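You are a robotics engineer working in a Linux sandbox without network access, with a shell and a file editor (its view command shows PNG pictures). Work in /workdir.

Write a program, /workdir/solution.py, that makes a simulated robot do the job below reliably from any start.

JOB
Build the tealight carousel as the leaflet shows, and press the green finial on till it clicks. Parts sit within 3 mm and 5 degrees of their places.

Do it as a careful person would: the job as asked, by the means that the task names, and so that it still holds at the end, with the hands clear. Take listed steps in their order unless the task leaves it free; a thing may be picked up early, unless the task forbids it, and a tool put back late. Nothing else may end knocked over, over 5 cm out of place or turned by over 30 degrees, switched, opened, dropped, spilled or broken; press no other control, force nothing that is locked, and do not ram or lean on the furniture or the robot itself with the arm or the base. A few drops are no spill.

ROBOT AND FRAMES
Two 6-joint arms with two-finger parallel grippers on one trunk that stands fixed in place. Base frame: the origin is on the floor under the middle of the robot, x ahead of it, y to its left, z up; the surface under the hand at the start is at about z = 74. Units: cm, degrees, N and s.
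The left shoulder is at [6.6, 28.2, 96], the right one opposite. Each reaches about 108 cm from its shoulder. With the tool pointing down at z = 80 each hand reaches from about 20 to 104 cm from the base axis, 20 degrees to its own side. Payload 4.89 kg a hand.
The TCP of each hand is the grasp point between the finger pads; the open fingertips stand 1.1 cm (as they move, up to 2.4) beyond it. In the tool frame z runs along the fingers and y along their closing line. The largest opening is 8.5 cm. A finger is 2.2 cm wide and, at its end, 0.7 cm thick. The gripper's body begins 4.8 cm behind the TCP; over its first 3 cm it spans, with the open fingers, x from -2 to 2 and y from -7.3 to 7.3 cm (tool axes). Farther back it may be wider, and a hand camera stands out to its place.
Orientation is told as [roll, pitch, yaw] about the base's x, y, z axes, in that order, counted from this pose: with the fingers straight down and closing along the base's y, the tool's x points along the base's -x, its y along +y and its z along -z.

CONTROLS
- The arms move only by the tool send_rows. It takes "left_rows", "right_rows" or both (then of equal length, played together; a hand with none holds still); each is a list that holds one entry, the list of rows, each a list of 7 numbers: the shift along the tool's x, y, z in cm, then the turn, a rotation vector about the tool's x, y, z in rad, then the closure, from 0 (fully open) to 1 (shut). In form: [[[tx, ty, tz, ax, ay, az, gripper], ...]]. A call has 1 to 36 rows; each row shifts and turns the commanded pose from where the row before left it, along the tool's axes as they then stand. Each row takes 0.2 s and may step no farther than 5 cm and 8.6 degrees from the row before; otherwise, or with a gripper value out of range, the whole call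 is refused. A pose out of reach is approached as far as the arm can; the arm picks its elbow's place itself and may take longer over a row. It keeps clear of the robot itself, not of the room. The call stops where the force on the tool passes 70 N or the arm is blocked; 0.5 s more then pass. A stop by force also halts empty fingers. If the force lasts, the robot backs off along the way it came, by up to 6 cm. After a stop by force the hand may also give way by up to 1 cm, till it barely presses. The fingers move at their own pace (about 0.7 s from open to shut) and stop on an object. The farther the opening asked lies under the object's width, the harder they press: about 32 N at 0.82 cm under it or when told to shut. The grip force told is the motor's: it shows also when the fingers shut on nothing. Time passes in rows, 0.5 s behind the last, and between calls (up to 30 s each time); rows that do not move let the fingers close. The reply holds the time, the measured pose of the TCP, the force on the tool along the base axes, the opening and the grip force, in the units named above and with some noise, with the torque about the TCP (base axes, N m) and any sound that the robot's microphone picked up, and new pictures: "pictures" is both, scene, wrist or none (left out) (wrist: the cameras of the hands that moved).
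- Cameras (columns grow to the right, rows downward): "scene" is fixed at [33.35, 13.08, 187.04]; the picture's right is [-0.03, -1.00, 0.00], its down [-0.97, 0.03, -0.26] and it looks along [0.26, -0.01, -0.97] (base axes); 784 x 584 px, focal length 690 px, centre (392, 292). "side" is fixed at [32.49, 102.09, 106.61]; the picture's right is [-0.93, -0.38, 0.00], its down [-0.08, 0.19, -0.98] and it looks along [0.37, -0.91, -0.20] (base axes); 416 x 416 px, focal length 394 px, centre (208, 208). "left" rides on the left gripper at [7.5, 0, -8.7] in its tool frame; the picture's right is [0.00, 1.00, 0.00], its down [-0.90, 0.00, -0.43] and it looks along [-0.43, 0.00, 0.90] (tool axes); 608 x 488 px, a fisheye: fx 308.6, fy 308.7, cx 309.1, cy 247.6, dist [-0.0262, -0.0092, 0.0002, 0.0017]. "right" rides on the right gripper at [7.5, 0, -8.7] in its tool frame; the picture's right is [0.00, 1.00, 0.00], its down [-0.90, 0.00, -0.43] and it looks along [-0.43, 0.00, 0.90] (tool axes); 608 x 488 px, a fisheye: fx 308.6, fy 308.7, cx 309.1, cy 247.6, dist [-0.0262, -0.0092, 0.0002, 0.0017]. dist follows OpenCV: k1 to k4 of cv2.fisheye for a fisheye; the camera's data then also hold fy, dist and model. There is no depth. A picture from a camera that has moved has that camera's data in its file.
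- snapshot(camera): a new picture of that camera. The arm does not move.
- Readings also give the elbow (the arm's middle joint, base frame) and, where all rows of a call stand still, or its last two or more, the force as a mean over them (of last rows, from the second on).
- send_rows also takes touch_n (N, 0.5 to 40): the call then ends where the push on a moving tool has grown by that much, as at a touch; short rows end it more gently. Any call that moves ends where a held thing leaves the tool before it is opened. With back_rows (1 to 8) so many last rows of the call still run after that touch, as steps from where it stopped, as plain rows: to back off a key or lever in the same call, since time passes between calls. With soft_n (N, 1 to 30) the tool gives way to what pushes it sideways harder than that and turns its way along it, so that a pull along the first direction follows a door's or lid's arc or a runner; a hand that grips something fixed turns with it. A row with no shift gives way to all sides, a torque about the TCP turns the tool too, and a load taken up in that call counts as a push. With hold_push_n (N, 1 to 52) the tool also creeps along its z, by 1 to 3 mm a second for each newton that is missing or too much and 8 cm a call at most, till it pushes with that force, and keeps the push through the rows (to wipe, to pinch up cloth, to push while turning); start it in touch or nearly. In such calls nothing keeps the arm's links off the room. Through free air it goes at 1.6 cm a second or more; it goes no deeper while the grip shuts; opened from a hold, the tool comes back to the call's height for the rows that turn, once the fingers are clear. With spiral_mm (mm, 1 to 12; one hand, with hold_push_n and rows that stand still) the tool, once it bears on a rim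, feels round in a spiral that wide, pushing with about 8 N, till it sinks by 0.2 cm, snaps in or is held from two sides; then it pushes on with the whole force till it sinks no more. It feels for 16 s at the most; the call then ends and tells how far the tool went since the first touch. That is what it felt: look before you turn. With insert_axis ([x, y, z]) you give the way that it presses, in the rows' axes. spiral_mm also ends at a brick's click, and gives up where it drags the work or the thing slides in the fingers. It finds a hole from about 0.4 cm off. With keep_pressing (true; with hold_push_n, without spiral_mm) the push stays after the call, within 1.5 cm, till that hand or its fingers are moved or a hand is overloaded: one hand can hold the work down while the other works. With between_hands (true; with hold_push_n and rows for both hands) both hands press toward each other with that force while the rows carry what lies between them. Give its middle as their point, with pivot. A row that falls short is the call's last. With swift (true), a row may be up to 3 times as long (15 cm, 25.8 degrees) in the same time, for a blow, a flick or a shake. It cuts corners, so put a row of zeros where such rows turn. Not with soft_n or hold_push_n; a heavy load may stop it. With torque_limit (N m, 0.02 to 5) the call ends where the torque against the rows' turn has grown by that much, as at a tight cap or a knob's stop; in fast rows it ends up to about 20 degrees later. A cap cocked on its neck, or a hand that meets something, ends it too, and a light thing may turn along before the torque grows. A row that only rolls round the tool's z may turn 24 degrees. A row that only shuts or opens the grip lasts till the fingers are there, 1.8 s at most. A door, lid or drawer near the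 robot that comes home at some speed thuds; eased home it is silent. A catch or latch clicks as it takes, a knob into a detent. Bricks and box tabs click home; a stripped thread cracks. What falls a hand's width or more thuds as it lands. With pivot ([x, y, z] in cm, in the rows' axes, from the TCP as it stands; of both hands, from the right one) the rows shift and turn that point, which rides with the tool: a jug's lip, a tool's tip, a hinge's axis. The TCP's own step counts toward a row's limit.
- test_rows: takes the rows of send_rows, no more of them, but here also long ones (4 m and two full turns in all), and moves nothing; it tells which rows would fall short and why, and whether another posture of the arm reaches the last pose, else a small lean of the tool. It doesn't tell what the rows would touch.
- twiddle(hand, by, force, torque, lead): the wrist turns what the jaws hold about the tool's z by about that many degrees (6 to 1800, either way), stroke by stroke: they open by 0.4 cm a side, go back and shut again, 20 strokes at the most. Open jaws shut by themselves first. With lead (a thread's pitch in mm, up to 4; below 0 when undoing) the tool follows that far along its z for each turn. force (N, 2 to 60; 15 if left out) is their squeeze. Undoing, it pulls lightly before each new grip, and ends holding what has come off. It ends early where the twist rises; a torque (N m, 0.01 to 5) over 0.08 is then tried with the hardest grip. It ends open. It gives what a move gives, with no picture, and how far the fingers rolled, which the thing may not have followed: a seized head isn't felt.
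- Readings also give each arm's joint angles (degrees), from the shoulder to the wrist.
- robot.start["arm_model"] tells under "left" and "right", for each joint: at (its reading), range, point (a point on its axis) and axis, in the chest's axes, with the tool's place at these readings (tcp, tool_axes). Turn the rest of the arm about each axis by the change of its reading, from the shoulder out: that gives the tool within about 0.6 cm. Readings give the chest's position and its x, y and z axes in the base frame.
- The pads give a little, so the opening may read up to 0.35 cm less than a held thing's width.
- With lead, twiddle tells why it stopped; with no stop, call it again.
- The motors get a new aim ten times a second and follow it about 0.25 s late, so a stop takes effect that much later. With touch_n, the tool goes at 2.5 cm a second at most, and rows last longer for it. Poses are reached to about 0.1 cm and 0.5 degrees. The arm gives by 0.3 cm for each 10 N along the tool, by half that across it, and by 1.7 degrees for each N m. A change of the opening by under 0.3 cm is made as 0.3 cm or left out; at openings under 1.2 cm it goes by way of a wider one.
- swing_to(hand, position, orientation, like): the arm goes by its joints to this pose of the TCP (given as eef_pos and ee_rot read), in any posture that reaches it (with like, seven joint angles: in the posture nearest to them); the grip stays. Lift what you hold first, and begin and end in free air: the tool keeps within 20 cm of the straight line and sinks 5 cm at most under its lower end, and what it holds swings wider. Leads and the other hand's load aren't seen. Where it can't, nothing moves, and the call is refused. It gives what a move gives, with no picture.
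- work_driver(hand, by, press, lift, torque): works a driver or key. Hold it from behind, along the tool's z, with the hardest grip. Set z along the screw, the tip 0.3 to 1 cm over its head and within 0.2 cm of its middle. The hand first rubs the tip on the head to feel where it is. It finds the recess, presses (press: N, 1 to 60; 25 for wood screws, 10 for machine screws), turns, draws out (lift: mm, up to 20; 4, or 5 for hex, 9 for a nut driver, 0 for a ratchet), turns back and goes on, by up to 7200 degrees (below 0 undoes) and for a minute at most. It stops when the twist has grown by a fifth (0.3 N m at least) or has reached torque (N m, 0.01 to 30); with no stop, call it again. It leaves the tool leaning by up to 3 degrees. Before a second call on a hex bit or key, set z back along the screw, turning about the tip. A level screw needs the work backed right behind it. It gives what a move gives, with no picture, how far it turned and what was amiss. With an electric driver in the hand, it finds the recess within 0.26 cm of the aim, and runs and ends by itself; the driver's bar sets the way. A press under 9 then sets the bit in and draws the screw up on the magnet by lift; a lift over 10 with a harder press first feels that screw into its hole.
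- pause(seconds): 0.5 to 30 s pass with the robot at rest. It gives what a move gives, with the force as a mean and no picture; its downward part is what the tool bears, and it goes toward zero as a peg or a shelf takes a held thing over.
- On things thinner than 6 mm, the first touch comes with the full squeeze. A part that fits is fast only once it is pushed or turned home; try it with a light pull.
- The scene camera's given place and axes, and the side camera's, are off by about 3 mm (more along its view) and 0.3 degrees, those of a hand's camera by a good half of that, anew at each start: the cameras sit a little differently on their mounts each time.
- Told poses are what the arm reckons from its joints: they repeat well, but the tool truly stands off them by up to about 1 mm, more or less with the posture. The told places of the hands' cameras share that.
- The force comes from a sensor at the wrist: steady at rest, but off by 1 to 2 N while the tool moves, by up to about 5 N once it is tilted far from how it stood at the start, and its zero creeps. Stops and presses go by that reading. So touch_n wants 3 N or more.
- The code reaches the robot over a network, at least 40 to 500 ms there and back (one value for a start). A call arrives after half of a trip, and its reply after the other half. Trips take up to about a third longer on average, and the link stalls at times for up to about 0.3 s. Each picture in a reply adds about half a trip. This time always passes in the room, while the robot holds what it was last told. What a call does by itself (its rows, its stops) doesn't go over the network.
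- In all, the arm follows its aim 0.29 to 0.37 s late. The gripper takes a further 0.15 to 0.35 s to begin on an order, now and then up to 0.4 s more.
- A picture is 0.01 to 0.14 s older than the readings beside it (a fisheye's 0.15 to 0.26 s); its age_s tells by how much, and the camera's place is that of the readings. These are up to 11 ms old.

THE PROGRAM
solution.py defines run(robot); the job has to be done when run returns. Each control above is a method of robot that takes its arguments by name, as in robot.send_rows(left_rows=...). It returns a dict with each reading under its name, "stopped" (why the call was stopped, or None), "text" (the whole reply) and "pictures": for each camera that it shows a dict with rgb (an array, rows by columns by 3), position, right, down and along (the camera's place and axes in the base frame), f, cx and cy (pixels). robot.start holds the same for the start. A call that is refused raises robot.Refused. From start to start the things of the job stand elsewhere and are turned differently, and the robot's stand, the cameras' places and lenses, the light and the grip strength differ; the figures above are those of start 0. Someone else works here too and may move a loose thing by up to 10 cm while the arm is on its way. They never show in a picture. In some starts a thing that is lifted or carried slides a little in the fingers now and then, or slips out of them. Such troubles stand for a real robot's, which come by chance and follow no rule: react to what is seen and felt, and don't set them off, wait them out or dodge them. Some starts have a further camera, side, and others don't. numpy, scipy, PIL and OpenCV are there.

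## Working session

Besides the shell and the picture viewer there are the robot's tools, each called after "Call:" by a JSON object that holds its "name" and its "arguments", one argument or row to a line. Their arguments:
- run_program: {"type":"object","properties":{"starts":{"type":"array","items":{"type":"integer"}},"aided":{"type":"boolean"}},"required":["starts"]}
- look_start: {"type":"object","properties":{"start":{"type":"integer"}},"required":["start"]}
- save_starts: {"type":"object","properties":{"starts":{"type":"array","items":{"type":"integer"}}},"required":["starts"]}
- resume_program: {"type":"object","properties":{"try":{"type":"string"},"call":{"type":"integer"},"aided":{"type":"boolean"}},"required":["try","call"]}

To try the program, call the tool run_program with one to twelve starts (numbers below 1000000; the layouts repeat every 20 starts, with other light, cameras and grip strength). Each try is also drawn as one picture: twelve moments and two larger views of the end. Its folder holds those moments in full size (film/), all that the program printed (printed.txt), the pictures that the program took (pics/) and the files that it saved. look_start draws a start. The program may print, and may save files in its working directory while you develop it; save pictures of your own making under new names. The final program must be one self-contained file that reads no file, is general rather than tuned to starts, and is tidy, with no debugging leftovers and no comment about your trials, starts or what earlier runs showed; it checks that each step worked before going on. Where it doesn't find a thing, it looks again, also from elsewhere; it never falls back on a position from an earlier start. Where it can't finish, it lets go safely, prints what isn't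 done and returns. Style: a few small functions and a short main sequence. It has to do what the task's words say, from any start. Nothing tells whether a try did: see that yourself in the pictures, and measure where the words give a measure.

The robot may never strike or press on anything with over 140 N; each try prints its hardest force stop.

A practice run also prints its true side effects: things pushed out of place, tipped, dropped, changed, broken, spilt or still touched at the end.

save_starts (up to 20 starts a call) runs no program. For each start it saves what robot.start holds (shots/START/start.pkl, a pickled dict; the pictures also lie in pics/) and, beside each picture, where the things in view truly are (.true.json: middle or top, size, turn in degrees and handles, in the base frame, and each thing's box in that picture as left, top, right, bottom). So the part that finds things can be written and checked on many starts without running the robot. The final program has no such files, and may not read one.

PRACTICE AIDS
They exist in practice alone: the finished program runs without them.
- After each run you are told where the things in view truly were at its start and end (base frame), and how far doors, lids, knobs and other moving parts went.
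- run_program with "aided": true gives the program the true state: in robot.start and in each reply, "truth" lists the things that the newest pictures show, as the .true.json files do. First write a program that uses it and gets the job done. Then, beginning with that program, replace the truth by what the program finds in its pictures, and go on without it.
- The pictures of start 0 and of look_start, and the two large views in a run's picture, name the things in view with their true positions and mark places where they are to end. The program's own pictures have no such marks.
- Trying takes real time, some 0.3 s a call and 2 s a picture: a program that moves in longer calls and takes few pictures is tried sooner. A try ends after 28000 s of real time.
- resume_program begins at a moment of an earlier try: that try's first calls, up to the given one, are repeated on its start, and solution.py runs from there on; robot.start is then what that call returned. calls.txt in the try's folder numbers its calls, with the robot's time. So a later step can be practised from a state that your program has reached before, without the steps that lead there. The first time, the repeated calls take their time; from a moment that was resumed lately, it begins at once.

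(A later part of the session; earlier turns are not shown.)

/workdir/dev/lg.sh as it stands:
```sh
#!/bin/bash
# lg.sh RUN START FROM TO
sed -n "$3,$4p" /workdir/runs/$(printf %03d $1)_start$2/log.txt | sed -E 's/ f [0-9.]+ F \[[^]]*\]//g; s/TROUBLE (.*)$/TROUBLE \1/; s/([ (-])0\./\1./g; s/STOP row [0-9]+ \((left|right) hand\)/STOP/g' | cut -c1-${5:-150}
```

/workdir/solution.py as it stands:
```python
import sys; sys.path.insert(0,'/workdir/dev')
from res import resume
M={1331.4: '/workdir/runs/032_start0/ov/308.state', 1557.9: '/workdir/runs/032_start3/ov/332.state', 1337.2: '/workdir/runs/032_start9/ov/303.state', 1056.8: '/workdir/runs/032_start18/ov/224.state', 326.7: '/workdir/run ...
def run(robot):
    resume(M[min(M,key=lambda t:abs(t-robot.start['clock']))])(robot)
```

View /workdir/runs/035_start3/film.png

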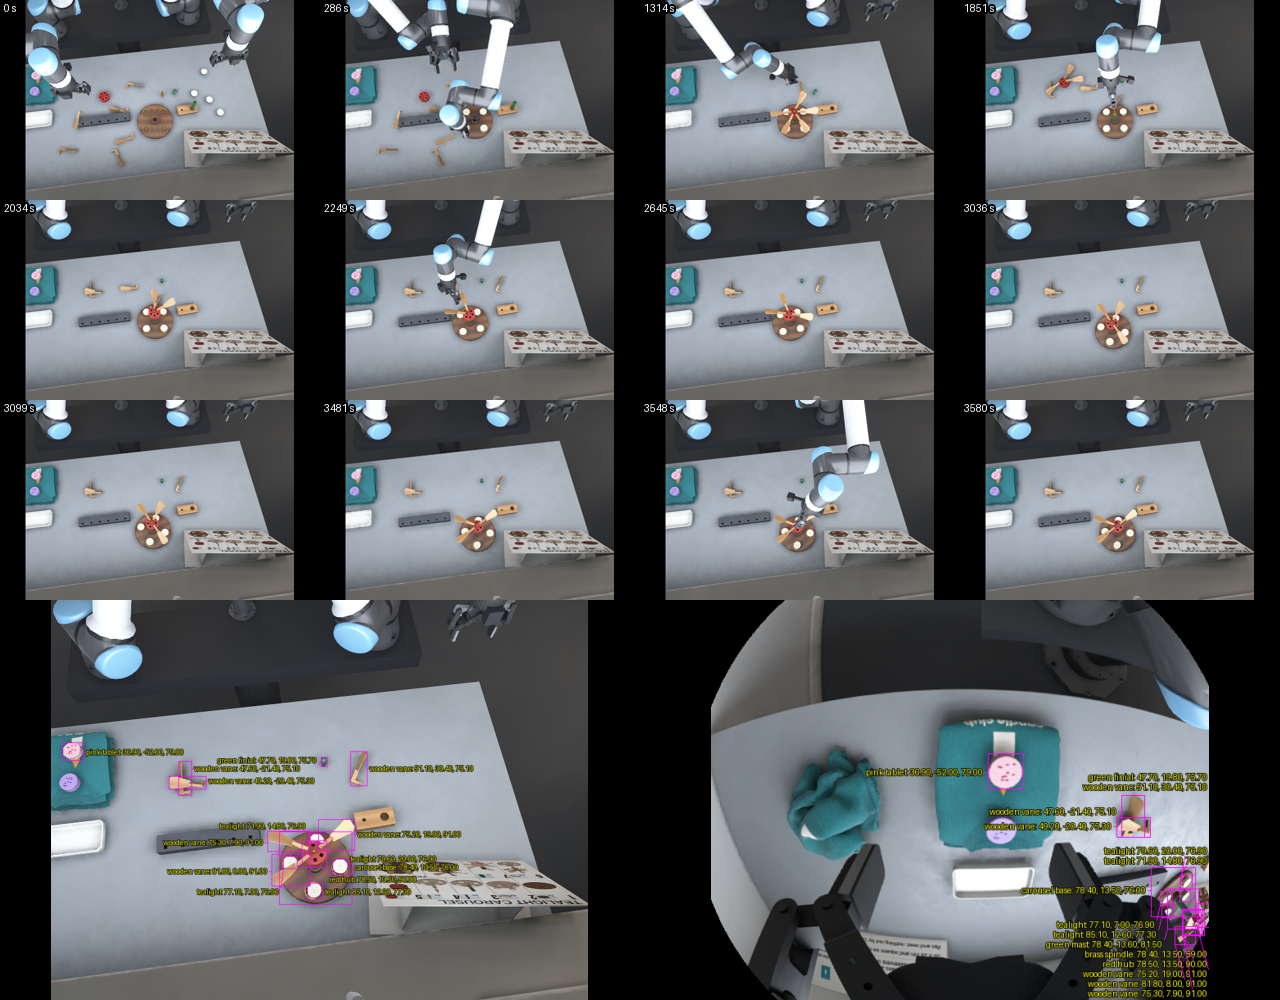

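```bash
cd /workdir/dev; cat p3_parts.py p6_hand.py
```

```text
from p2_robot import *


# ---------------------------------------------------------------- the parts and how to hold them

# The tool's pose on the part, the part's width there, a cost, whether the part can be put in so, and how much wider
# the fingers stand on their way to it.
Grip = namedtuple("Grip", "tool width cost final spare", defaults=[1.4])
TILTS = (0, 10, -10, 20, -20, 30, -30, 45, -45)


def pinch(centre, across, toward, width):
    """The tool's pose that puts the middle of the pads' ends at centre, with the fingers pointing toward."""
    return pose(centre - toward * (fingertip(width) - 1.07), np.c_[np.cross(across, toward), across, toward])


def from_above(width, x, floor, flips=(1,), backs=(0,), tilts=TILTS):
    """Grips that a part can be put in with: the pads stay above floor, whatever their tilt."""
    grips = []
    for tilt, flip, back in itertools.product(tilts, flips, backs):
        sin, cos = np.sin(np.radians(tilt)), np.cos(np.radians(tilt))
        centre = np.array([x + back * np.sign(tilt), 0, floor + 0.4 + 0.675 * (abs(sin) + cos)])
        cost = (tilt / 35) ** 2 + back + (tilt < 0) * 0.1 + (flip < 0)
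        if back == 0 or abs(tilt) > 25:
            grips.append(Grip(pinch(centre, flip * Y, -sin * X - cos * Z, width), width, cost, True))
    return grips


def fan(width, centre, across, side, tilts, back, cost=0.0):
    """Grips to pick a part up with and pass it on: from one side, tilted about the closing line."""
    tools = [pinch(centre + back * side, flip * across, -apply(turn(across, tilt), side), width)
             for tilt in tilts for flip in (1, -1)]
    return [Grip(tool, width, cost, False) for tool in tools]


def round_grips(width, floor, waist, waist_width, backs=(0, 0.7)):
    passing = [fan(waist_width, waist * Z, Y, X, range(-30, 91, 15), back, back) for back in backs]
    return from_above(width, 0, floor, backs=backs) + sum(passing, [])


def overturn(height):
    return shift(z=height) @ turn(X, 180)


def disc_grips(width, height, floor):
    """Grips on a short, wide part: from its top, from its bottom, from the side and by its faces."""
    upended = [grip._replace(tool=overturn(height) @ grip.tool, final=False) for grip in from_above(width, 0, 0.5)]
    return round_grips(width, floor, height / 2, width, (0,)) + upended + spare_grips(width, height, ())


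def spare_grips(width, length, heights):
    """Grips for a round part that lies close beside something: from end to end, and across it at these heights."""
    ends = [fan(length, length / 2 * Z + aside * Y, Z, X, [0], 0.4, 1) for aside in (0, 0.5, -0.5)]
    return sum(ends + [fan(width, height * Z, Y, X, range(-45, 46, 15), back, 1.5)
                       for height in heights for back in (0.4, 0.7)], [])


def vane_grips():
    grips = from_above(0.78, 1.6, 0.3, flips=(1, -1), tilts=TILTS[:7])
    width, normal = BLADE[:3, 1], BLADE[:3, 2]
    for side in (1, -1):
        for x, back, cost in ((7.5, 1.4, 0.0), (6.7, 1.3, 0.2), (8.8, 1.4, 0.3)):
            grips += fan(0.2, x * X + 0.6 * Z, side * normal, side * width, range(-60, 31, 15), back, cost)
        for back in (0.6, 0.85, 1.1):
            grips += fan(0.8, -1.6 * Z, side * X, side * Y, range(-90, 31, 15), back, 2 * back)
            grips += fan(1.2, 2.1 * X + 0.6 * Z, Z, side * Y, range(-30, 31, 15), back, 2 * back)
    awkward = [fan(3.8, apply(BLADE, 8.4 * X), width, side * normal, range(-45, 46, 15), 0.6, 4) for side in (1, -1)]
    awkward += [fan(0.8, -1.5 * Z, across, -Z, range(-75, 76, 15), 0.6, 4) for across in (X, Y)]
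    return grips + [grip._replace(tool=grip.tool @ turn(X, lean)) for grip in sum(awkward, []) for lean in (0, 15, -15)]


class Kind:
    """A sort of thing: its shape, the marks on it that show its colour, and the ways it rests and is held.

    A rest is the direction that is up, with the height of the lowest point if that is off the table.
    """

    def __init__(self, name, colour, shape, rests=(Z,), grips=(), marks=None, yaws=range(0, 360, 10), turned=False):
        self.name, self.colour, self.shape, self.marks = name, colour, shape, marks or shape
        self.grips, self.turned = grips, turned
        self.spins = np.array([turn(Z, yaw) for yaw in range(0, 360 if turned else 1, 15)])
        self.rests = []
        for rest in rests:
            T = aligning(unit(np.array(rest[:3], float)), Z)
            T = shift(*-apply(T, self.marks.middle)[:2], sum(rest[3:]) - apply(T, shape.corners)[:, 2].min()) @ T
            self.rests += [turn(Z, yaw) @ T for yaw in ([0] if turned and abs(T[2, 2]) > 0.99 else yaws)]


def leaflet_drawings():
    """The larger coloured drawings on the slanted card: middle and half axes, across it and up it."""
    ovals = [(16.5, 18.9, 3.6, 2.3), (8.3, 18.3, 3.6, 2.3), (0.2, 17.6, 3.6, 2.3), (-7.9, 17.1, 3.6, 2.3),
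             (-16, 20.2, 2, 1.9), (-18.5, 26, 1.2, 1.1), (13.9, 25.6, 1.2, 0.8), (16.3, 3, 3, 1.9),
             (8.3, 3, 2.2, 1.8), (-1.9, 4, 4.2, 2.5), (-14, 6.6, 4.9, 4.8)]
    return Shape([apply(turn(Y, -60), lathe((1, 0), (1, 0.05), sides=20) * (b, a, 1) + (v, y, 0))
                  for y, v, a, b in ovals], pitch=0.6)


BLADE = shift(z=0.6) @ turn(X, 30)
RINGS = [turn(Z, 45 + 90 * k) @ shift(6.6, 0, 1.8) for k in range(4)]
HOLES = [turn(Z, 60 * k) @ shift(1.825, 0, 2.6) for k in range(6)]

RIMS = Shape([apply(ring, lathe((2.28, 0), (2.28, 0.5))) for ring in RINGS])
BASE = Kind("base", "brown", Shape(
    [lathe((9.8, 0), (9.8, 1.5), (9.5, 1.8), sides=64), lathe((1.9, 1.8), (1.9, 4)), *RIMS.solids],
    [circle(1.2, 4)] + [apply(ring, circle(2.07, 0.5)) for ring in RINGS], pitch=0.3), turned=True)
TEALIGHT = Kind("tealight", "white", Shape([lathe((1.9, 0), (1.9, 1.7))]), (Z, X, (*-Z, 0.45)),
                disc_grips(3.8, 1.7, 0.8), Shape([lathe((1.9, 1.6), (1.9, 1.7))]), turned=True)
MAST = Kind("mast", "green", Shape([lathe((1.1, 0), (1.1, 11.5))], [circle(0.48, 11.5)]), (Z, (*Z, 0.6), X),
            round_grips(2.2, 8.3, 1.6, 2.2), turned=True)
SPINDLE = Kind("spindle", "brass", Shape([lathe((0.38, 0), (0.38, 1.8), sides=24), lathe((0.9, 1.8), (0.9, 3.2)),
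                                          lathe((0.385, 3.2), (0.385, 6.8), (0.26, 7), sides=24)]),
               (Z, X, (1, 0, -0.14)), round_grips(1.8, 2.0, 0.2, 0.76) + spare_grips(0.77, 7.0, (5, 6.3)), turned=True)
HUB = Kind("hub", "red", Shape([lathe((2.9, 0), (2.9, 2.6))],
                               [circle(0.41, 2.6, 16)] + [apply(hole, square(0.41, 0)) for hole in HOLES]),
           (Z, X, -Z), disc_grips(5.8, 2.6, 0.9), turned=True)
VANE = Kind("vane", "wood", Shape(
    [box((-0.4, 3.6), (-0.39, 0.39), (0, 1.2)), np.vstack([square(0.4, 0), square(0.4, -1.74), square(0.24, -2)]),
     apply(BLADE, np.vstack([box([x], (-y, y), (-0.1, 0.1)) for x, y in ((3.3, 0.9), (8.5, 1.9), (9.6, 1.2))]))]),
    ((0.144, 1, 0), (0.144, -1, 0), (0, 0.75, -0.67), (0, 0.22, -1), (-0.2, -0.6, 0.77), (*Z, 0.8)), vane_grips())
FINIAL = Kind("finial", "green", Shape([lathe((0.89, 0), (0.89, 2.67), (0.62, 3.15), (0.39, 3.31), (0.1, 3.4))],
                                       [circle(0.45, 0, 20)[::-1]]),
              (X, Z), round_grips(1.78, 1.4, -0.1, 1.78) + spare_grips(1.78, 3.4, (1.3, 2.2)), turned=True)
HOLDER = Kind("holder", "grey", Shape([box((-14, 14), (-2.4, 2.4), (0, 2.8))], pitch=0.4), yaws=range(0, 180, 5))
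BLOCK = Kind("block", "wood", Shape([box((-5.5, 5.5), (-2.5, 2.5), (0, 2.6))], pitch=0.3), yaws=range(0, 180, 10))
LEAFLET = Kind("leaflet", "brown", Shape([np.vstack([box((0, 19), (-21, 21), [0]), box([15.3], (-21, 21), [26.5])])]),
               marks=leaflet_drawings(), yaws=range(-45, 46, 3))

# The wall with its sill, from the wall's foot; the robot's trunk; the table's right end, where other work lies.
WALL = Shape([box((0, 1), (-90, 90), (TABLE, 135)), box((-5.6, 0), (-90, 90), (90.8, 92.8))])
KEEP_OFF = Shape([box((10, 19), (-55, 55), (TABLE, 83)), box((20, 76), (-80, -48), (TABLE, 81)),
                  box((76, 100), (-80, -58), (TABLE, 96))])

SYMMETRY = {BASE: 90, HUB: 60}
STOCK = {BASE: 1, LEAFLET: 1, BLOCK: 1, HOLDER: 1, MAST: 1, HUB: 1, FINIAL: 1, TEALIGHT: 4, VANE: 6, SPINDLE: 1}

# The steps in their order: what a part is put onto, its places there, how far it goes in, and how far short of
# that it may be let go.
Step = namedtuple("Step", "host seats depth slack")
STEPS = {TEALIGHT: Step(BASE, RINGS, 0.5, 0.25), MAST: Step(BASE, [shift(z=1.8)], 2.2, 0.8),
         SPINDLE: Step(MAST, [shift(z=9.7)], 1.8, 0.8), HUB: Step(SPINDLE, [shift(z=3.2)], 3.8, 1.3),
         VANE: Step(HUB, HOLES, 2.0, 0.8), FINIAL: Step(HUB, [shift(z=2.85)], 1.0, 0.4)}


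class Thing:
    """One thing in the room. host is the thing that it has been built onto."""

    def __init__(self, kind, T):
        self.kind, self.pose, self.host, self.tries = kind, T, None, 0

    @property
    def figure(self):
        return self.kind.shape, self.pose

    @property
    def middle(self):
        return apply(self.pose, self.kind.shape.middle)

    def contains(self, points):
        local = apply(inv(self.pose), points)
        return np.any([(local @ planes[:, :3].T + planes[:, 3]).max(1) < -0.3 for planes in self.kind.shape.planes], 0)

    def stands_on(self, other):
        return self is other or self.host is not None and self.host.stands_on(other)
from p5_find import *


# ---------------------------------------------------------------- the hands and what is known of the room

BALLS = {r: Shape([lathe((0.4, -0.92), (0.92, -0.4), (0.92, 0.4), (0.4, 0.92), sides=10) * r]) for r in set(BALL_RADII)}


def home(side):
    return shift(33, 58 * side, 106) @ DOWN


def arm_figures(side, tool, joints, gap):
    """The posed shapes of a gripper and of its arm."""
    balls = [(BALLS[radius], pose(centre)) for radius, centre in zip(BALL_RADII, arm_at(side, joints)[1][0])]
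    return [(shape, tool) for shape in gripper(round(max(gap, 0), 1))] + balls


class Trouble(Exception):
    """A step that did not work, and is to be tried again from a new look."""


class Hand:
    """One arm. grip is the pose of the held thing in the tool's frame, and width its width between the pads.

    trail is its last route, and glare the washed-out share of its camera's picture. whim is the share of chance
    in its plans; it grows with each failure, so that the next go differs.
    """

    def __init__(self, robot, name):
        self.robot, self.name, self.side = robot, name, SIDES[name]
        self.held, self.grip, self.width, self.opening = None, None, None, OPEN
        self.camera, self.calibrations, self.whim, self.sounds = CAMERA, [], 0.0, ""
        self.trail = np.array([home(self.side)] * 2)
        self.read(robot.start)
        self.glare = self.view(robot.start["pictures"][name]).washed_out.mean()

    def read(self, reply):
        axes = Rotation.from_euler("xyz", reply[self.name + "_ee_rot"], degrees=True).as_matrix()
        self.tool = pose(reply[self.name + "_eef_pos"], axes) @ DOWN
        self.joints = np.delete(reply[self.name + "_joint angles"], 2)
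        self.gap, self.force, self.reply = reply[self.name + "_finger_gap"], reply[self.name + "_force"], reply
        self.sounds += reply.get("text", "").partition("heard:")[2].partition("\n")[0]
        if self.held:
            self.held.pose = self.tool @ self.grip

    def rows(self, poses):
        """The argument that asks for a row to each of the poses."""
        way, closure = [self.tool, *poses], float(np.clip(1 - self.opening / OPEN, 0, 1))
        return {self.name + "_rows": [[[*map(float, untwist(inv(a) @ b)), closure] for a, b in zip(way, way[1:])]]}

    def can_follow(self, poses):
        """Whether the robot itself finds the way within reach and clear of its own body."""
        try:
            return "fall short" not in self.robot.test_rows(**self.rows(poses[::-(len(poses) // 36 + 1)][::-1]))["text"]
        except self.robot.Refused:
            return False

    def follow(self, poses, pictures="none", **options):
        """Takes the tool through the poses, a row for each; False if it was stopped or fell short."""
        for first in range(0, len(poses), 36):
            way, gap = poses[first:first + 36], self.gap
            self.read(self.robot.send_rows(**self.rows(way), pictures=pictures, **options))
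            shut_on_nothing = self.gap < max(self.opening, 0) + 0.07 < gap - 0.07
            if self.held and (shut_on_nothing or "left the tool" in self.reply["text"]):
                part, self.held = self.held, None
                part.pose = shift(z=TABLE + 1 - part.middle[2]) @ part.pose
                raise Trouble(f"the {part.kind.name} slipped out of the {self.name} hand")
            if self.reply["stopped"] or not near(self.tool, way[-1], 1, 3):
                return False
        return True

    def feel(self, goal, step):
        """Moves toward the goal, unless it touches something first."""
        return self.follow(between(self.tool, goal, step), touch_n=4)

    def go(self, poses):
        if not self.follow(poses):
            raise Trouble(f"the {self.name} hand did not get there: {self.reply['stopped'] or 'it fell short'}")

    def move(self, goal, step):
        self.go(between(self.tool, goal, step))

    def set_opening(self, opening):
        self.opening = min(opening, OPEN)
        self.follow([self.tool])

    def squeeze(self, kind, width):
        """Shuts on a part, lightly on a tealight's thin cup, and tells whether the fingers met it."""
        self.set_opening(width - (0.35 if kind is TEALIGHT else 0.9))
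        return max(self.opening + 0.1, width - 0.4) < self.gap < width + 0.25 or self.gap < width < 0.3

    def hold(self, part, T, width):
        self.held, self.grip, self.width, part.pose = part, inv(self.tool) @ T, width, T

    def actual_grip(self):
        tool = inv(self.grip)
        final = self.width == self.held.kind.grips[0].width and tool[2, 2] < -0.6
        return Grip(tool, self.width, 0, final)

    def figures(self):
        return arm_figures(self.side, self.tool, self.joints, self.gap)

    def view(self, picture, screens=()):
        """A picture of the hand's camera. Open fingers in it tell how the camera sits on its mount."""
        view = View(picture, self.tool @ self.camera, [], self)
        if self.gap > OPEN - 0.1 and len(self.calibrations) < 9:
            view.camera, doubt = self.tool @ CAMERA, (0.2, 0.2, 0.3, 0.1, 0.1, 0.1)
            fit = refine([view], open_pads(), self.tool, view.camera, doubt, (), (12, 8, 5, 3, 2, 2))
            if fit.score > 0.6:
                self.calibrations.append(untwist(inv(CAMERA) @ inv(fit.pose) @ view.camera))
                self.camera = CAMERA @ twist(np.median(self.calibrations, 0))
        view.camera, view.screens = self.tool @ self.camera, self.figures()[:2] + list(screens)
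        return view


class Cell:
    """The robot and the things around it."""

    def __init__(self, robot):
        self.robot, self.things, self.scene_error = robot, [], np.eye(4)
        self.hands = [Hand(robot, name) for name in SIDES]
        first = self.overview(robot.start)
        self.wall, self.cloth = find_wall(first), find_cloth(first)

    @property
    def clicked(self):
        return any(sound in hand.sounds for hand in self.hands for sound in ("snap", "click"))

    def other(self, hand):
        return self.hands[hand is self.hands[0]]

    def vary(self, whim):
        for hand in self.hands:
            hand.whim += whim

    def find(self, kind):
        return next((thing for thing in self.things if thing.kind is kind), None)

    def without(self, *left_out):
        return [thing for thing in self.things if thing not in left_out]

    def loose(self):
        return [thing for thing in self.things if not thing.host and all(thing is not hand.held for hand in self.hands)]

    def built(self, kind):
        return [thing for thing in self.things if thing.kind is kind and thing.host]

    def next_kind(self):
        return next((kind for kind in STEPS if len(self.built(kind)) < STOCK[kind]), None)

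    def relocate(self, thing, T):
        """Notes a thing's new pose; what has been built onto it goes along."""
        change = T @ inv(thing.pose)
        for part in self.things:
            if part.stands_on(thing):
                part.pose = change @ part.pose

    def seats(self, kind):
        """The poses in which a part of this kind may still be put in."""
        host, poses = self.find(STEPS[kind].host), []
        for seat in host.pose @ np.array(STEPS[kind].seats) if host and (host.host or host.kind is BASE) else ():
            if all(norm(part.pose[:3, 3] - seat[:3, 3]) > 0.9 for part in self.built(kind)):
                in_step = turn(Z, heading(self.find(BASE).pose) - heading(seat)) if kind.turned else np.eye(4)
                poses += list(seat @ in_step @ kind.spins[::2 if kind is HUB else 1])
        return np.reshape(poses, (-1, 4, 4))

    def settle(self, part):
        """Counts a part as built in if it sits in one of the free seats, and tells whether it does."""
        part.host = None
        for offset in inv(self.seats(part.kind)) @ part.pose:
            straight = angle(offset[:3, 2], Z) < 5.5 and (part.kind.turned or abs(heading(offset)) < 8)
            if straight and norm(offset[:3, 3]) < 0.45:
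                part.host, part.pose = self.find(STEPS[part.kind].host), shift(z=-offset[2, 3]) @ part.pose
                break
        return part.host is not None

    def look(self, hand):
        hand.follow([hand.tool] * 2, pictures="wrist")
        return hand.view(hand.reply["pictures"][hand.name], self.other(hand).figures())

    def overview(self, reply=None):
        picture = (reply or self.robot.snapshot(camera="scene"))["pictures"]["scene"]
        axes = Rotation.from_matrix(np.c_[picture["right"], picture["down"], picture["along"]]).as_matrix()
        arms = [figure for hand in self.hands for figure in hand.figures()]
        return View(picture, self.scene_error @ pose(picture["position"], axes), arms)
```

```bash
cd /workdir/dev; cat p7_plan.py
```

```text
from p6_hand import *


# ---------------------------------------------------------------- planning

Plan = namedtuple("Plan", "cost hand grip pose")
NO_PLAN = Plan(np.inf, None, None, None)
RELEASE, HOVER = 0.7, 4.5
SETTING_DOWN = 7.0
CHANCE = np.random.default_rng(0)


class Obstacles:
    """Points to keep clear of, over a floor on which the base may stand."""

    def __init__(self, points, floor=-np.inf, base=None):
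        self.tree = cKDTree(points, leafsize=64, compact_nodes=False, balanced_tree=False)
        self.floor, self.base = floor, base

    def distance(self, points, limit):
        on_base = self.base is not None and norm(points[..., :2] - self.base.middle[:2]) < 9.5
        height = points[..., 2] - self.floor - 1.8 * on_base
        return np.minimum(self.tree.query(points, distance_upper_bound=limit)[0], height)


def arm_points(figures):
    return [apply(T, shape.surface(1.5 if shape in BALLS.values() else 0.6)) for shape, T in figures]


@functools.cache
def parked_arm(side):
    return Obstacles(np.vstack(arm_points(arm_figures(side, home(side), joints_for(side, home(side)), OPEN))))


def obstacles(cell, left_out=None, hands=()):
    """The room, the things but the one left out, and the arms of these hands."""
    clouds = [KEEP_OFF.surface(1.2), WALL.surface(1.2) + (cell.wall - 1.2) * X, cell.cloth]
    clouds += [apply(thing.pose, thing.kind.shape.surface(np.clip(thing.kind.shape.radius / 25, 0.25, 1)))
               for thing in cell.without(left_out)]
    clouds += [points for hand in hands for points in arm_points(hand.figures())]
    return Obstacles(np.vstack(clouds), TABLE, cell.find(BASE))


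@functools.cache
def gripper_points(gap):
    """Points on the gripper, each with the room that it is to be left."""
    clouds = [shape.surface(pitch) for shape, pitch in zip(gripper(gap), (0.45, 1.3, 1.3))]
    return np.vstack(clouds), np.repeat((0.15, 0.8, 0.9), [len(points) for points in clouds])


def clearance(around, tools, gap, side=None, cargo=np.zeros((0, 3))):
    """For each tool pose: the spare room round the gripper, its cargo and, if a side is given, that arm."""
    points, margins = gripper_points(round(max(gap, 0), 1))
    groups = [(around, apply(tools, np.vstack([points, cargo])), np.r_[margins, np.zeros(len(cargo))])]
    if side:
        balls = arm_at(side, np.nan_to_num(joints_for(side, tools)))[1]
        groups += [(around, balls, BALL_RADII + 0.5), (parked_arm(-side), balls, BALL_RADII + 4)]
    room = np.full(len(tools), 3.0)
    for around, points, margins in groups:
        room = np.minimum(room, (around.distance(points, 3 + margins.max()) - margins).min(1))
    return room


def crowding(room):
    """The cost of so little spare room."""
    return np.inf if room < 0 else 3 * max(0, 0.8 - room) ** 2 + 0.1 * (3 - room)


def backed(tool, *distances):
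    return np.array([tool @ shift(z=-distance) for distance in distances])


def raised(tool, *heights):
    return np.array([shift(z=height) @ tool for height in heights])


def strain(hand, ways):
    """For each way (a few tool poses): a cost for the wrist's travel and the arm's stretch; inf if out of reach."""
    joints = joints_for(hand.side, ways).reshape(len(ways), -1, 6)
    travel = np.abs(joints[:, 0] - hand.joints) @ (0.006, 0, 0, 0.002, 0.002, 0.003)
    near_limits = np.maximum(0, np.maximum(LIMITS[:, 0] + 22 - joints, joints - LIMITS[:, 1] + 22)).sum(2).max(1)
    reachable = np.isfinite(joints).all((1, 2)) & (np.ptp(joints[..., 5], axis=1) < 90)
    return np.where(reachable, travel + near_limits / 15 + hand.whim * CHANCE.random(len(ways)), np.inf)


def cheapest(costs, complete, patience):
    """The best plan: complete(index) makes the plan of one option, which costs at least costs[index].

    Once there is a plan, the search ends after so many options in a row that are no better.
    """
    best, idle = NO_PLAN, 0
    for index in np.argsort(costs):
        if costs[index] + 0.2 >= best.cost or idle > patience:
            break
        plan = complete(index)
        best, idle = (plan, 0) if plan.cost < best.cost else (best, idle + (best.cost < np.inf))
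    return best


def plan_placing(cell, around, hand, kind, grip, chosen=None):
    """The seat at which this hand best puts in a part that it holds by this grip, or the one chosen before."""
    seats, depth = cell.seats(kind), STEPS[kind].depth
    if not len(seats):
        return NO_PLAN
    ways = np.array([raised(seat @ grip.tool, min(depth / 4, 0.4), depth / 2, depth + 1, depth + 5) for seat in seats])
    costs = strain(hand, ways)
    if chosen is not None:
        costs += 2 * np.abs(seats - chosen).sum((1, 2)).clip(0, 2)

    def complete(index):
        room = clearance(around, ways[index], grip.width + RELEASE, hand.side)
        return Plan(costs[index] + (crowding(room[2]) if room.min() > -0.1 else np.inf), hand, grip, seats[index])

    return cheapest(costs, complete, 6)


def plan_meeting(cell, around, giver, first, second):
    """Where the part is best held for two grips at once: low over the table, and away from the carousel."""
    left, right = (first, second)[::giver.side]
    up, across = -unit(left.tool[:3, 2] + right.tool[:3, 2]), unit(right.tool[:3, 2] - left.tool[:3, 2])
    level = inv(pose((first.tool[:3, 3] + second.tool[:3, 3]) / 2, np.c_[np.cross(across, up), across, up]))
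    spots = box(cell.wall - np.array([57, 49, 41]), (-20, -10, 0, 10, 20), (83, 88, 96, 104))
    options = np.array([(*spot, pitch) for spot in spots for pitch in (0, -25)])
    poses = np.array([pose(option[:3]) @ turn(Y, option[3]) @ level for option in options])
    costs = (options[:, 2] - 83) / 12 + np.abs(options[:, 3]) / 80
    costs += np.maximum(0, 24 - norm(options[:, :2] - cell.find(BASE).middle[:2])) / 10
    sides = [(hand, grip, poses[:, None] @ backed(grip.tool, 0, HOVER))
             for hand, grip in ((giver, first), (cell.other(giver), second))]
    costs += sum(strain(hand, ways) for hand, _, ways in sides) / 2

    def complete(index):
        room = np.min([clearance(around, ways[index], grip.width + grip.spare, hand.side)
                       for hand, grip, ways in sides])
        return Plan(costs[index] + crowding(room - 2), cell.other(giver), second, poses[index])

    return cheapest(costs, complete, 6)


def plan_handover(cell, around, giver, kind, first, placing):
    """The grip by which the other hand best takes a part over to put it in, and the part's pose for that."""
    seconds = [(number, grip._replace(tool=spin @ grip.tool)) for number, grip in enumerate(kind.grips) if grip.final
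               for spin in kind.spins[::2]]
    apart = np.array([angle(first.tool[:3, 2], grip.tool[:3, 2]) for _, grip in seconds])
    costs = np.where(np.abs(apart - 92) < 45, [grip.cost for _, grip in seconds] + ((apart - 85) / 50) ** 2, np.inf)
    holding = Obstacles(np.vstack([apply(tool, gripper_points(round(first.width + extra, 1))[0]) for extra, tool in
                                   zip((0, RELEASE, RELEASE), backed(first.tool, 0, 0, 2))]))

    def complete(index):
        number, second = seconds[index]
        cost = costs[index] + placing(cell.other(giver), number)
        if cost < np.inf:
            cost += crowding(clearance(holding, backed(second.tool, 0, 1.5, 4), second.width + second.spare).min())
        meeting = plan_meeting(cell, around, giver, first, second) if cost < np.inf else NO_PLAN
        return meeting._replace(cost=cost + meeting.cost / 4)

    return cheapest(costs, complete, 3)


def placing_costs(cell, around, kind):
    """What it costs a hand to put a part in by each of its kind's grips, worked out when first asked for."""
    return functools.cache(lambda hand, number: plan_placing(cell, around, hand, kind, kind.grips[number]).cost)


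def plan_pick(cell, part):
    """The hand and the grip to pick a part up with, so that it can be put in, if need be by the other hand."""
    kind, around = part.kind, obstacles(cell, part)
    lying = kind.turned and abs(part.pose[2, 2]) < 0.97
    level = turn(Z, np.degrees(np.arctan2(part.pose[2, 1], part.pose[2, 0])) * lying)
    options = [(hand, number, grip._replace(tool=level @ spin @ grip.tool)) for number, grip in enumerate(kind.grips)
               for spin in kind.spins for hand in cell.hands if (part.pose @ level @ spin @ grip.tool)[2, 2] < -0.45]
    tools = part.pose @ np.array([grip.tool for _, _, grip in options])
    ways = np.concatenate([tools[:, None] @ backed(np.eye(4), 0, 1, 2.5, HOVER), (shift(z=4) @ tools)[:, None]], 1)
    costs = (angle(tools[:, :3, 2], -Z) / 45) ** 2 + [grip.cost + 2.5 * (not grip.final) for _, _, grip in options]
    efforts = [strain(hand, ways) + 3 * hand.glare for hand in cell.hands]
    costs += np.where([hand is cell.hands[0] for hand, _, _ in options], *efforts)
    placing = placing_costs(cell, around, kind)

    @functools.cache
    def onward(hand, number):
        grip = kind.grips[number]
        if grip.final and placing(hand, number) < np.inf:
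            return placing(hand, number)
        return 2.5 * grip.final + min(plan_handover(cell, around, hand, kind, grip, placing).cost, SETTING_DOWN)

    def complete(index):
        hand, number, grip = options[index]
        room = clearance(around, ways[index, :1], grip.width)[0]
        for spare, penalty in ((grip.spare, 0), (0.6, 3)) if room > 0 else ():
            approach = clearance(around, ways[index], grip.width + spare, hand.side).min()
            cost = penalty + crowding(room) + crowding(approach)
            if cost < np.inf:
                return Plan(costs[index] + cost + onward(hand, number), hand, grip._replace(spare=spare), part.pose)
        return NO_PLAN

    return cheapest(costs + 0.5, complete, 60 if kind.turned else 12)


def plan_setting_down(cell, around, hand, grip):
    """A free spot within easy reach, and a way for the held part to rest there."""
    kind = hand.held.kind
    rests = [rest for rest in kind.rests if apply(rest, kind.shape.corners)[:, 2].min() < 0.5]
    handy = [rest @ spin for rest in rests[::3] for spin in kind.spins if (rest @ spin @ grip.tool)[2, 2] < -0.45]
    rests = np.array(handy + [rest @ spin for rest in rests if abs(rest[2, 2]) > 0.99 for spin in kind.spins])
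    spots = box(cell.wall - np.arange(33, 60, 4), range(-28, 33, 4), [TABLE])
    roomy = np.minimum(around.tree.query(spots + Z)[0], 13) - np.abs(spots[:, 1]) / 20
    roomy += np.minimum(norm(spots - cell.find(BASE).pose[:3, 3]), 22)
    poses = np.concatenate([pose(spot) @ rests for spot in spots[np.argsort(-roomy)[:3]]])
    ways = np.array([raised(T @ grip.tool, 0.1, 2, 5) for T in poses])
    costs = strain(hand, ways) + (angle(ways[:, 0, :3, 2], -Z) / 45) ** 2 + np.repeat((0, 0.2, 0.4), len(rests))
    costs += 5 * (poses[:, 2, 2] < -0.5)

    def complete(index):
        room = clearance(around, ways[index], grip.width + RELEASE, hand.side).min()
        return Plan(costs[index] + crowding(room + 0.1), hand, grip, poses[index])

    return cheapest(costs, complete, 6)


def plan_view(cell, point, distance, sights, screens):
    """An empty hand and a tool pose whose camera shows the point past the screens, from about one of the sights."""
    around = obstacles(cell, hands=[hand for hand in cell.hands if hand.held])
    leans = [np.eye(4)] + [turn(axis, tilt) for axis in circle(1, 0, 8) for tilt in (20, 40, 60)]
    tools = np.array([pose(point) @ lean @ turn(Z, yaw) @ DOWN @ shift(z=-distance - extra)
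                      for lean in leans for yaw in range(0, 360, 30) for extra in (0, 5)])
    eyes, hands = (tools @ CAMERA)[:, :3, 3] - point, [hand for hand in cell.hands if not hand.held]
    costs = (angle(eyes[:, None], sights).min(1) / 30) ** 2 + (angle(tools[:, :3, 2], -Z) / 50) ** 2 + norm(eyes) / 15
    for thing, grow in itertools.product(screens, (0, 0.8)):
        back = inv(thing.pose)
        costs += 2 * thing.kind.shape.hides(apply(back, point + eyes), apply(back, point + Z), grow)
    costs = np.concatenate([costs + strain(hand, tools[:, None]) + 10 * hand.glare for hand in hands])

    def complete(index):
        hand, tool = hands[index // len(tools)], tools[index % len(tools)]
        return Plan(costs[index] + crowding(clearance(around, tool[None], OPEN, hand.side)[0] - 1.5), hand, None, tool)

    return cheapest(costs, complete, 12)


def plan_poking(cell, part, point, way):
    """A hand and a tool pose, as upright as can be, that bring the shut fingertips down to a point at a part.

    From there they are free to push the part this way.
    """
    around, others, tools = obstacles(cell), obstacles(cell, part), []
    for yaw, tilt in itertools.product(range(0, 360, 30), TILTS):
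        lowest = np.array([0.7 * np.sign(tilt), 0, fingertip(0)])
        tools.append(pose(point) @ turn(Z, yaw) @ DOWN @ turn(Y, -tilt) @ pose(-lowest))
    shifts = [0.5 * Z, 3 * Z, 0.3 * way, 0.6 * way, way, way + 3 * Z, -2 * Z]
    ways = np.array([[pose(step) @ tool for step in shifts] for tool in tools])
    costs = np.concatenate([(angle(ways[:, 0, :3, 2], -Z) / 15) ** 2 + strain(hand, ways) for hand in cell.hands])

    def complete(index):
        hand, steps = cell.hands[index // len(tools)], ways[index % len(tools)]
        room = min(*clearance(around, steps[:2], 0, hand.side), *clearance(others, steps[2:-1], 0, hand.side))
        return Plan(costs[index] + crowding(room), hand, None, tools[index % len(tools)])

    return cheapest(costs, complete, 6)


def pushes(cell, part):
    """Points behind a part, with the ways from them that push it out to where it has more room; the best first."""
    points, ways = apply(part.pose, part.kind.shape.surface(0.3)), circle(1, 0, 16)
    level = TABLE + 0.4 + 1.8 * (points[:, 2].min() > TABLE + 1.4)
    pushed = points[points[:, 2] > level] + ways[:, None, None] * np.linspace(1.5, 6, 8)[:, None, None]
    room = obstacles(cell, part).tree.query(pushed)[0].min(2)
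    gain = np.minimum(room[:, -1], 4) + 0.4 * np.minimum(norm(part.middle + 6 * ways - cell.find(BASE).middle), 18)
    for way in [ways[index] for index in np.argsort(-gain) if room[index].min() > 0.3][:8]:
        for share in (0, -0.4, 0.4):
            spot = part.middle + share * part.kind.shape.radius * part.pose[:3, 2 * part.kind.turned]
            lane = (points - spot)[np.abs(np.cross(way, points - spot)[:, 2]) < 1.6]
            yield np.r_[(spot + way * (np.min(lane @ way) - 1.5))[:2], level], 7 * way


def rows_along(side, waypoints):
    """Tool poses a row apart on the way through these joint angles, slower near both ends."""
    fine = np.vstack([np.linspace(a, b, 60) for a, b in zip(waypoints, waypoints[1:])])
    tools = arm_at(side, fine)[0]
    turns = Rotation.from_matrix(tools[:-1, :3, :3].swapaxes(1, 2) @ tools[1:, :3, :3]).magnitude()
    progress = np.r_[0, np.cumsum(np.maximum(norm(np.diff(tools[:, :3, 3], axis=0)) / 3.5, np.degrees(turns) / 6.5))]
    rows = np.arange(1, int(progress[-1]) + 4)
    speeds = np.minimum(1, 0.4 * np.minimum(rows, rows[::-1]))
    marks = np.r_[0, np.cumsum(speeds)] * progress[-1] / speeds.sum()
    return arm_at(side, np.stack([np.interp(marks, progress, column) for column in fine.T], 1))[0]


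def detours(hand, goal):
    """Joint angles from the tool to the goal: straight on, then by ever higher ways, then by ways drawn by chance."""
    def joints_near(tool, joints, otherwise):
        found = joints_for(hand.side, tool)[0]
        return found if np.abs(found - joints).max() < 70 else otherwise

    start, end = hand.joints, joints_for(hand.side, goal)[0]
    yield start, end
    bends = [(0 * Z, 0 * Z), (-10 * Z, 0 * Z)] + [(0 * Z, swerve) for swerve in circle(12, 0, 4) if hand.held]
    plain = [(rise, back, back, swerve) for rise in (0, 3, 6, 10, 16, 24, 34) for back, swerve in bends]
    drawn = [(CHANCE.uniform(-10, 30), *CHANCE.normal([-5 * Z, -5 * Z, 0 * Z], [[5], [5], [12]])) for _ in range(120)]
    for rise, *retreats, swerve in plain + drawn:
        vias, top = [], max(hand.tool[2, 3], goal[2, 3]) + rise
        for joints, tool in zip((start, end), (hand.tool @ pose(retreats[0]), goal @ pose(retreats[1]))):
            behind, lift = joints_near(tool, joints, joints), max(0, top - tool[2, 3])
            leaned_back = behind - lift * np.array([0, 1, 0, 1, 0, 0])
            vias.append([behind, joints_near(shift(z=lift) @ tool, behind, leaned_back)])
        middle = (vias[0][1] + vias[1][1]) / 2
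        middle = joints_near(pose(swerve) @ arm_at(hand.side, middle)[0][0], middle, middle)
        yield np.clip([start, *vias[0], middle, *vias[1][::-1], end], *LIMITS.T)


def routes(cell, hand, goal):
    """Tool poses to the goal: first ways with ample room, which may shrink toward the ends, then tighter ones."""
    around, tight = obstacles(cell, hand.held, [cell.other(hand)]), []
    cargo = apply(hand.grip, hand.held.kind.shape.surface(0.6)) if hand.held else np.zeros((0, 3))
    retrace = [hand.trail[::-1]] * int(near(hand.tool, hand.trail[-1], 0.5, 2) and near(goal, hand.trail[0], 0.5, 2))
    fresh = (rows_along(hand.side, way) for way in detours(hand, goal))
    for number, tools in enumerate(itertools.chain(retrace, fresh)):
        room = clearance(around, tools, hand.width if hand.held else hand.opening, hand.side, cargo)
        room[:7] = np.minimum(room[:7], clearance(around, tools[:7], hand.gap))
        caution = min(1, (42 / (number + 1)) ** 1.5)
        needed = np.min([room[end] + 0.15 * caution * norm(tools[:, :3, 3] - tools[end, :3, 3]) for end in (0, -1)], 0)
        if np.all(room > np.minimum(needed, 0.8 + 1.7 * caution) - 0.2):
            yield tools
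        elif np.all(room > np.minimum(needed, 0.3) - 0.2):
            tight.append((np.exp(-room).sum(), number, tools))
    yield from (tools for _, _, tools in sorted(tight))


def plan_route(cell, hand, goal):
    if np.isnan(joints_for(hand.side, goal)).any():
        raise Trouble(f"the {hand.name} hand does not reach its goal")
    for tools in routes(cell, hand, goal):
        if hand.can_follow([*tools[1:-1], goal]):
            hand.trail = tools
            return [*(hand.tool @ inv(tools[0]) @ tools[1:2]), *tools[2:-1], goal]
    raise Trouble(f"the {hand.name} hand has no free way")
```

```bash
cd /workdir; awk 'NR>=735 && NR<=760' runs/035_start3/calls.txt | cut -c1-220; ls runs/035_start3/film; ls runs/035_start3/pics | tail -150 | head -20; cat dev/res.py dev/mkres.py
```

```text
735 1712.1 s send_rows
736 1713.3 s send_rows
737 1714.9 s send_rows
738 1717.7 s send_rows
739 1719.3 s send_rows
740 1721.6 s send_rows
741 1721.8 s test_rows
742 1724.5 s send_rows
743 1727.8 s send_rows
744 1729.7 s send_rows
745 1731.8 s send_rows
746 1732.0 s snapshot
747 1732.6 s test_rows
748 1736.8 s send_rows
749 1737.0 s snapshot
750 1738.8 s test_rows
751 1745.7 s send_rows
752 1747.0 s send_rows
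753 1747.9 s test_rows
754 1750.6 s send_rows
755 1751.8 s send_rows
756 1757.4 s test_rows
757 1763.1 s send_rows
758 1764.3 s send_rows
759 1765.9 s send_rows
760 1768.6 s send_rows
00_0s.png
01_286s.png
02_1314s.png
03_1851s.png
04_2034s.png
05_2249s.png
06_2645s.png
07_3036s.png
08_3099s.png
09_3481s.png
10_3548s.png
11_3580s.png
1407_scene.json
1407_scene.png
1410_left.json
1410_left.png
749_left.json
749_left.png
750_scene.json
750_scene.png
753_left.json
753_left.png
754_scene.json
754_scene.png
759_right.json
759_right.png
760_scene.json
760_scene.png
763_right.json
763_right.png
764_scene.json
764_scene.png
"""resumes with the knowledge saved at an install step"""
from p8_job import *
import p8_job as J, pickle
def restore(robot,file):
    d=pickle.load(open(file,'rb')); K={k.name:k for k in STOCK}
    cell=Cell.__new__(Cell); cell.robot=robot; cell.scene_error,cell.wall,cell.cloth=d['err'],d['wall'],d['cloth']
    cell.things=[Thing(K[k],T) for k,T,_ in d['things']]
    for t,(_,_,h) in zip(cell.things,d['things']): t.host=None if h is None else cell.things[h]
    cell.hands=[]
    for name,(cam,cal,opening,grip,width,held) in zip(SIDES,d['hands']):
        h=Hand.__new__(Hand); h.robot,h.name,h.side=robot,name,SIDES[name]
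        h.held=None if held is None else cell.things[held]; h.grip,h.width,h.opening=grip,width,opening
        h.camera,h.calibrations,h.whim,h.sounds,h.glare=cam,cal,0.,'',0.; h.trail=np.array([home(h.side)]*2); h.read(robot.start); cell.hands.append(h)
    return cell
def resume(file):
    J.Cell=lambda robot: restore(robot,file)
    return J.run
"""python mkres.py RUN_START:LOGLINE ... : finds the calls, and writes a solution.py that resumes at any of them"""
import sys,re
M={}
for a in sys.argv[1:]:
    rs,n=a.split(':'); r,s=rs.split('_'); d=f'/workdir/runs/{int(r):03d}_start{s}'
    L=open(d+'/log.txt').read().split('\n')
    if n=='drop': n=[int(l.split()[0]) for l in L if ' DROP ' in l][-1]
    l=next(l for l in L[int(n)-1:] if re.match(r'\d+ install',l)); t=float(l.split('t=')[1])
    c=[x.split() for x in open(d+'/calls.txt') if x[0].isdigit()]
    call=min(c,key=lambda x:abs(float(x[1])-t)); M[t]=f'{d}/ov/{int(l.split()[0]):03d}.state'
    print(d[-11:],l,'call',call)
open('/workdir/solution.py','w').write(f"""import sys; sys.path.insert(0,'/workdir/dev')
from res import resume
M={M}
def run(robot):
    resume(M[min(M,key=lambda t:abs(t-robot.start['clock']))])(robot)
""")
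```

```bash
cd /workdir/dev; ./lg.sh 35 3 127 244 150 | grep -v "^[0-9]* measure tealight" | head -70; grep -n "pick\|taken\|down" ../runs/033_start*/log.txt | cut -c1-200 | head -20
```

```text
127 measure base .33 (72.46 11.61 73.97) yaw 72.2 tilt .2 d [ .96 -1.33 -.  ]
128 TROUBLE left t=2149.9 gap 1.4 at [ 33.  58. 106.] right t=2158.1 gap .81 at [ 64.  14. 100.] the base is not where it was  
129 moved [('vane', array([47.7, -.1, 75.1])), ('vane', array([60.4,  6.3, 76.6]))]
130 survey {}
131 down right t=2172.8 gap .81 
132 measure base .57 (72.25 10.60 73.97) yaw 93.3 tilt .3 d [ .74 -2.34 -.  ]
136 measure hub .84 (72.10 10.33 88.70) yaw 52.8 tilt .3 d [-.1  -.35  .04]
137 install vane 0 t=2181.4
138 locate vane .44 (60.24 9.54 76.80) yaw 72.7 tilt .1
139 tumbled vane .37 (63.02 12.63 76.28) yaw 1.7 tilt 90.5
140 moved [('vane', array([62.9,  3.6, 76.6]))]
141 survey {}
142 locate vane .17 (61.62 8.31 76.80) yaw -39.5 tilt .1
143 tumbled vane .23 (61.19 9.95 76.28) yaw -47.4 tilt 90.1
144 moved [('vane', array([51.7, 32. , 74.7]))]
145 survey {}
146 locate vane .15 (62.14 6.83 76.81) yaw -32.2 tilt .2
147 tumbled vane .08 (66.50 12.50 77.11) yaw -107.3 tilt 119.6
148 locate vane .53 (72.21 9.43 78.60) yaw -158.8 tilt .1
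149 tumbled vane .35 (66.61 6.58 79.51) yaw -168.9 tilt 30.0
150 locate vane .47 (62.46 6.72 76.79) yaw .8 tilt .2
151 tumbled vane .29 (67.46 -2.19 80.88) yaw 93.7 tilt 43.8
152 locate vane .78 (49.74 4.81 74.41) yaw -92.6 tilt 89.5
153 peg [0.81 .72] .0
154 pick 11.0 right w .8 final False tilt 8 in-part 90 at [50.  5. 74.]
155 measure vane .91 (49.68 4.84 74.44) yaw -92.1 tilt 89.4 d [-.03  .03  .05]
156 taken right t=2432.2 gap .81 err -.04 .00 .00 | -.4 .3 -.1
157 handover 1.7 left w .78 final True tilt 45 in-part 10 at [ 63. -19.  82.]
158 held vane .94 d .07 .00 -.07 | .4 -1.0 -.2
159 peg [0.94 .79] .7
160 taken left t=2464.1 gap .81 err -.00 .06 -.04 | -.1 -.3 -.2
161 measure base .86 (72.03 10.32 73.94) yaw 93.0 tilt .3 d [-.21 -.28 -.03]
162 measure hub .82 (71.42 10.24 88.66) yaw 51.9 tilt .6 d [-.47  .19  .02]
163 measure base .88 (72.06 10.31 73.96) yaw 93.0 tilt .2 d [ .02 -.01  .01]
164 measure hub .71 (71.40 10.24 88.69) yaw 51.2 tilt .8 d [-.05 -.01  .01]
165 side hub .55 (71.53 10.37 88.66) yaw 51.2 tilt .8 d [ .13  .13 -.03]
166 held vane .86 d -.11 .02 .25 | .2 -.2 -.3
167 peg [0.85 .75] 1.0
168 in left t=2513.1 gap .81 STOP: touch a  .05 .05 2.80 | .4 -.2 .1
169 measure base .77 (72.17 10.37 73.97) yaw 93.2 tilt .2 d [0.11 .06 .01]
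170 measure hub .83 (72.12 10.32 88.72) yaw 50.3 tilt .8 d [0.6  .02 .03]
171 measure base .73 (72.19 10.34 73.97) yaw 93.2 tilt .2 d [ .01 -.03  .  ]
172 measure hub .75 (72.16 10.32 88.73) yaw 50.3 tilt 1.3 d [0.02 .03 .01]
173 side hub .76 (72.09 10.35 88.69) yaw 50.3 tilt 1.3 d [-.07  .02 -.05]
174 held vane .83 d .05 -.01 -.28 | -.1 2.6 .2
175 peg [0.84 .62] 1.0
176 in left t=2559.1 gap .81 STOP: touch   .00 .00 -.01 | .2 .1 -.1
177 measure vane .95 (73.03 12.01 91.30) yaw 61.0 tilt 1.3 d [ .25 -.01 -.23]
178 seated .11 -.06 -.00 | 1.4 2.1 -2.2
179 install vane 1 t=2568.1
180 locate vane .11 (60.52 10.83 76.79) yaw -49.7 tilt .1
181 tumbled vane .26 (62.47 12.94 76.24) yaw -10.4 tilt 90.0
182 moved [('vane', array([51.3,  .4, 76.6]))]
183 survey {}
184 locate vane .14 (71.43 -.20 76.80) yaw 138.7 tilt .1
185 tumbled vane .14 (65.03 3.87 76.89) yaw -11.6 tilt 131.6
186 moved []
187 survey {}
188 locate vane .15 (71.30 -.10 76.80) yaw 138.7 tilt .1
189 tumbled vane .37 (75.35 4.12 77.55) yaw -131.0 tilt 67.6
190 locate vane -.06 (99.81 -15.41 75.74) yaw -154.0 tilt 39.4
191 tumbled vane .01 (99.79 -12.40 76.80) yaw 126.8 tilt .0
192 locate vane .25 (79.60 15.97 76.18) yaw -82.1 tilt 89.8
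193 tumbled vane .31 (74.95 9.46 91.42) yaw -108.3 tilt 61.4
194 locate vane .56 (83.38 17.11 77.54) yaw -125.9 tilt 39.4
195 tumbled vane .31 (82.18 21.53 83.25) yaw -106.6 tilt 56.8
196 locate vane .54 (69.92 21.56 78.60) yaw -50.6 tilt .1
197 tumbled vane .41 (75.99 14.23 84.33) yaw 159.5 tilt 31.7
198 TROUBLE left t=3020.8 gap 8.52 at [ 33.  58. 106.] right t=3031.8 gap 8.52 at [ 40. -40.  89.] no loose vane is in sight  
199 moved [('base', array([72.2, 10.3, 76. ])), ('vane', array([59.6,  8.7, 76.6]))]
22:22 pick 4.4 left w 0.78 final True tilt 8 in-part 10 at [78.  8. 91.]
24:24 taken left t=1412.4 gap 0.8 f 32.2 F [-0.5, -1.1, 0.6] err 0.00 -0.01 0.09 | 0.2 0.1 0.4
25:25 down left t=1422.3 gap 0.8 f 33.2 F [-1.8, -2.7, -0.6] 
26:26 pick 3.5 left w 0.78 final True tilt 12 in-part 10 at [78. 10. 91.]
28:28 taken left t=1439.4 gap 0.8 f 32.9 F [-0.3, -1.0, 0.1] err -0.02 -0.09 -0.05 | 0.1 -0.1 0.1
29:29 down left t=1450.1 gap 0.8 f 33.0 F [-0.3, -1.3, -0.7] 
30:30 pick 8.9 left w 1.78 final False tilt 15 in-part 105 at [84.  9. 77.]
32:32 taken left t=1473.0 gap 1.76 f 27.9 F [0.3, -1.0, 0.6] err 0.01 0.06 -0.03 | -0.2 -0.1 -0.2
33:33 down left t=1489.6 gap 1.76 f 27.7 F [-0.5, -0.8, 0.3] 
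39:39 pick 5.4 right w 0.2 final False tilt 30 in-part 119 at [50.  4. 74.]
41:41 taken right t=1534.0 gap 0.24 f 27.0 F [-1.2, 0.1, 0.6] err -0.02 -0.07 0.01 | 0.2 0.0 0.1
45:45 taken left t=1553.7 gap 0.8 f 32.5 F [-5.8, -5.6, -0.1] err -0.04 0.04 0.15 | -0.2 -0.3 -0.0
59:59 pick 5.2 right w 0.2 final False tilt 30 in-part 119 at [50. 20. 74.]
61:61 taken right t=1634.4 gap 0.24 f 27.0 F [-2.0, -0.5, 1.0] err -0.02 -0.00 0.03 | 0.3 0.1 0.2
65:65 taken left t=1670.3 gap 0.8 f 33.3 F [-4.1, -4.9, -0.9] err 0.03 -0.01 0.01 | -0.1 0.3 0.1
78:78 pick 7.0 right w 1.78 final False tilt 0 in-part 90 at [ 54. -19.  75.]
80:80 taken right t=1750.4 gap 1.68 f 21.8 F [-0.4, 0.7, 0.4] err 0.07 0.00 0.02 | -0.3 -0.2 -0.1
83:83 taken left t=1770.9 gap 1.76 f 27.9 F [-3.8, -4.2, -0.5] err -0.01 0.01 -0.02 | -0.1 0.1 -0.0
```

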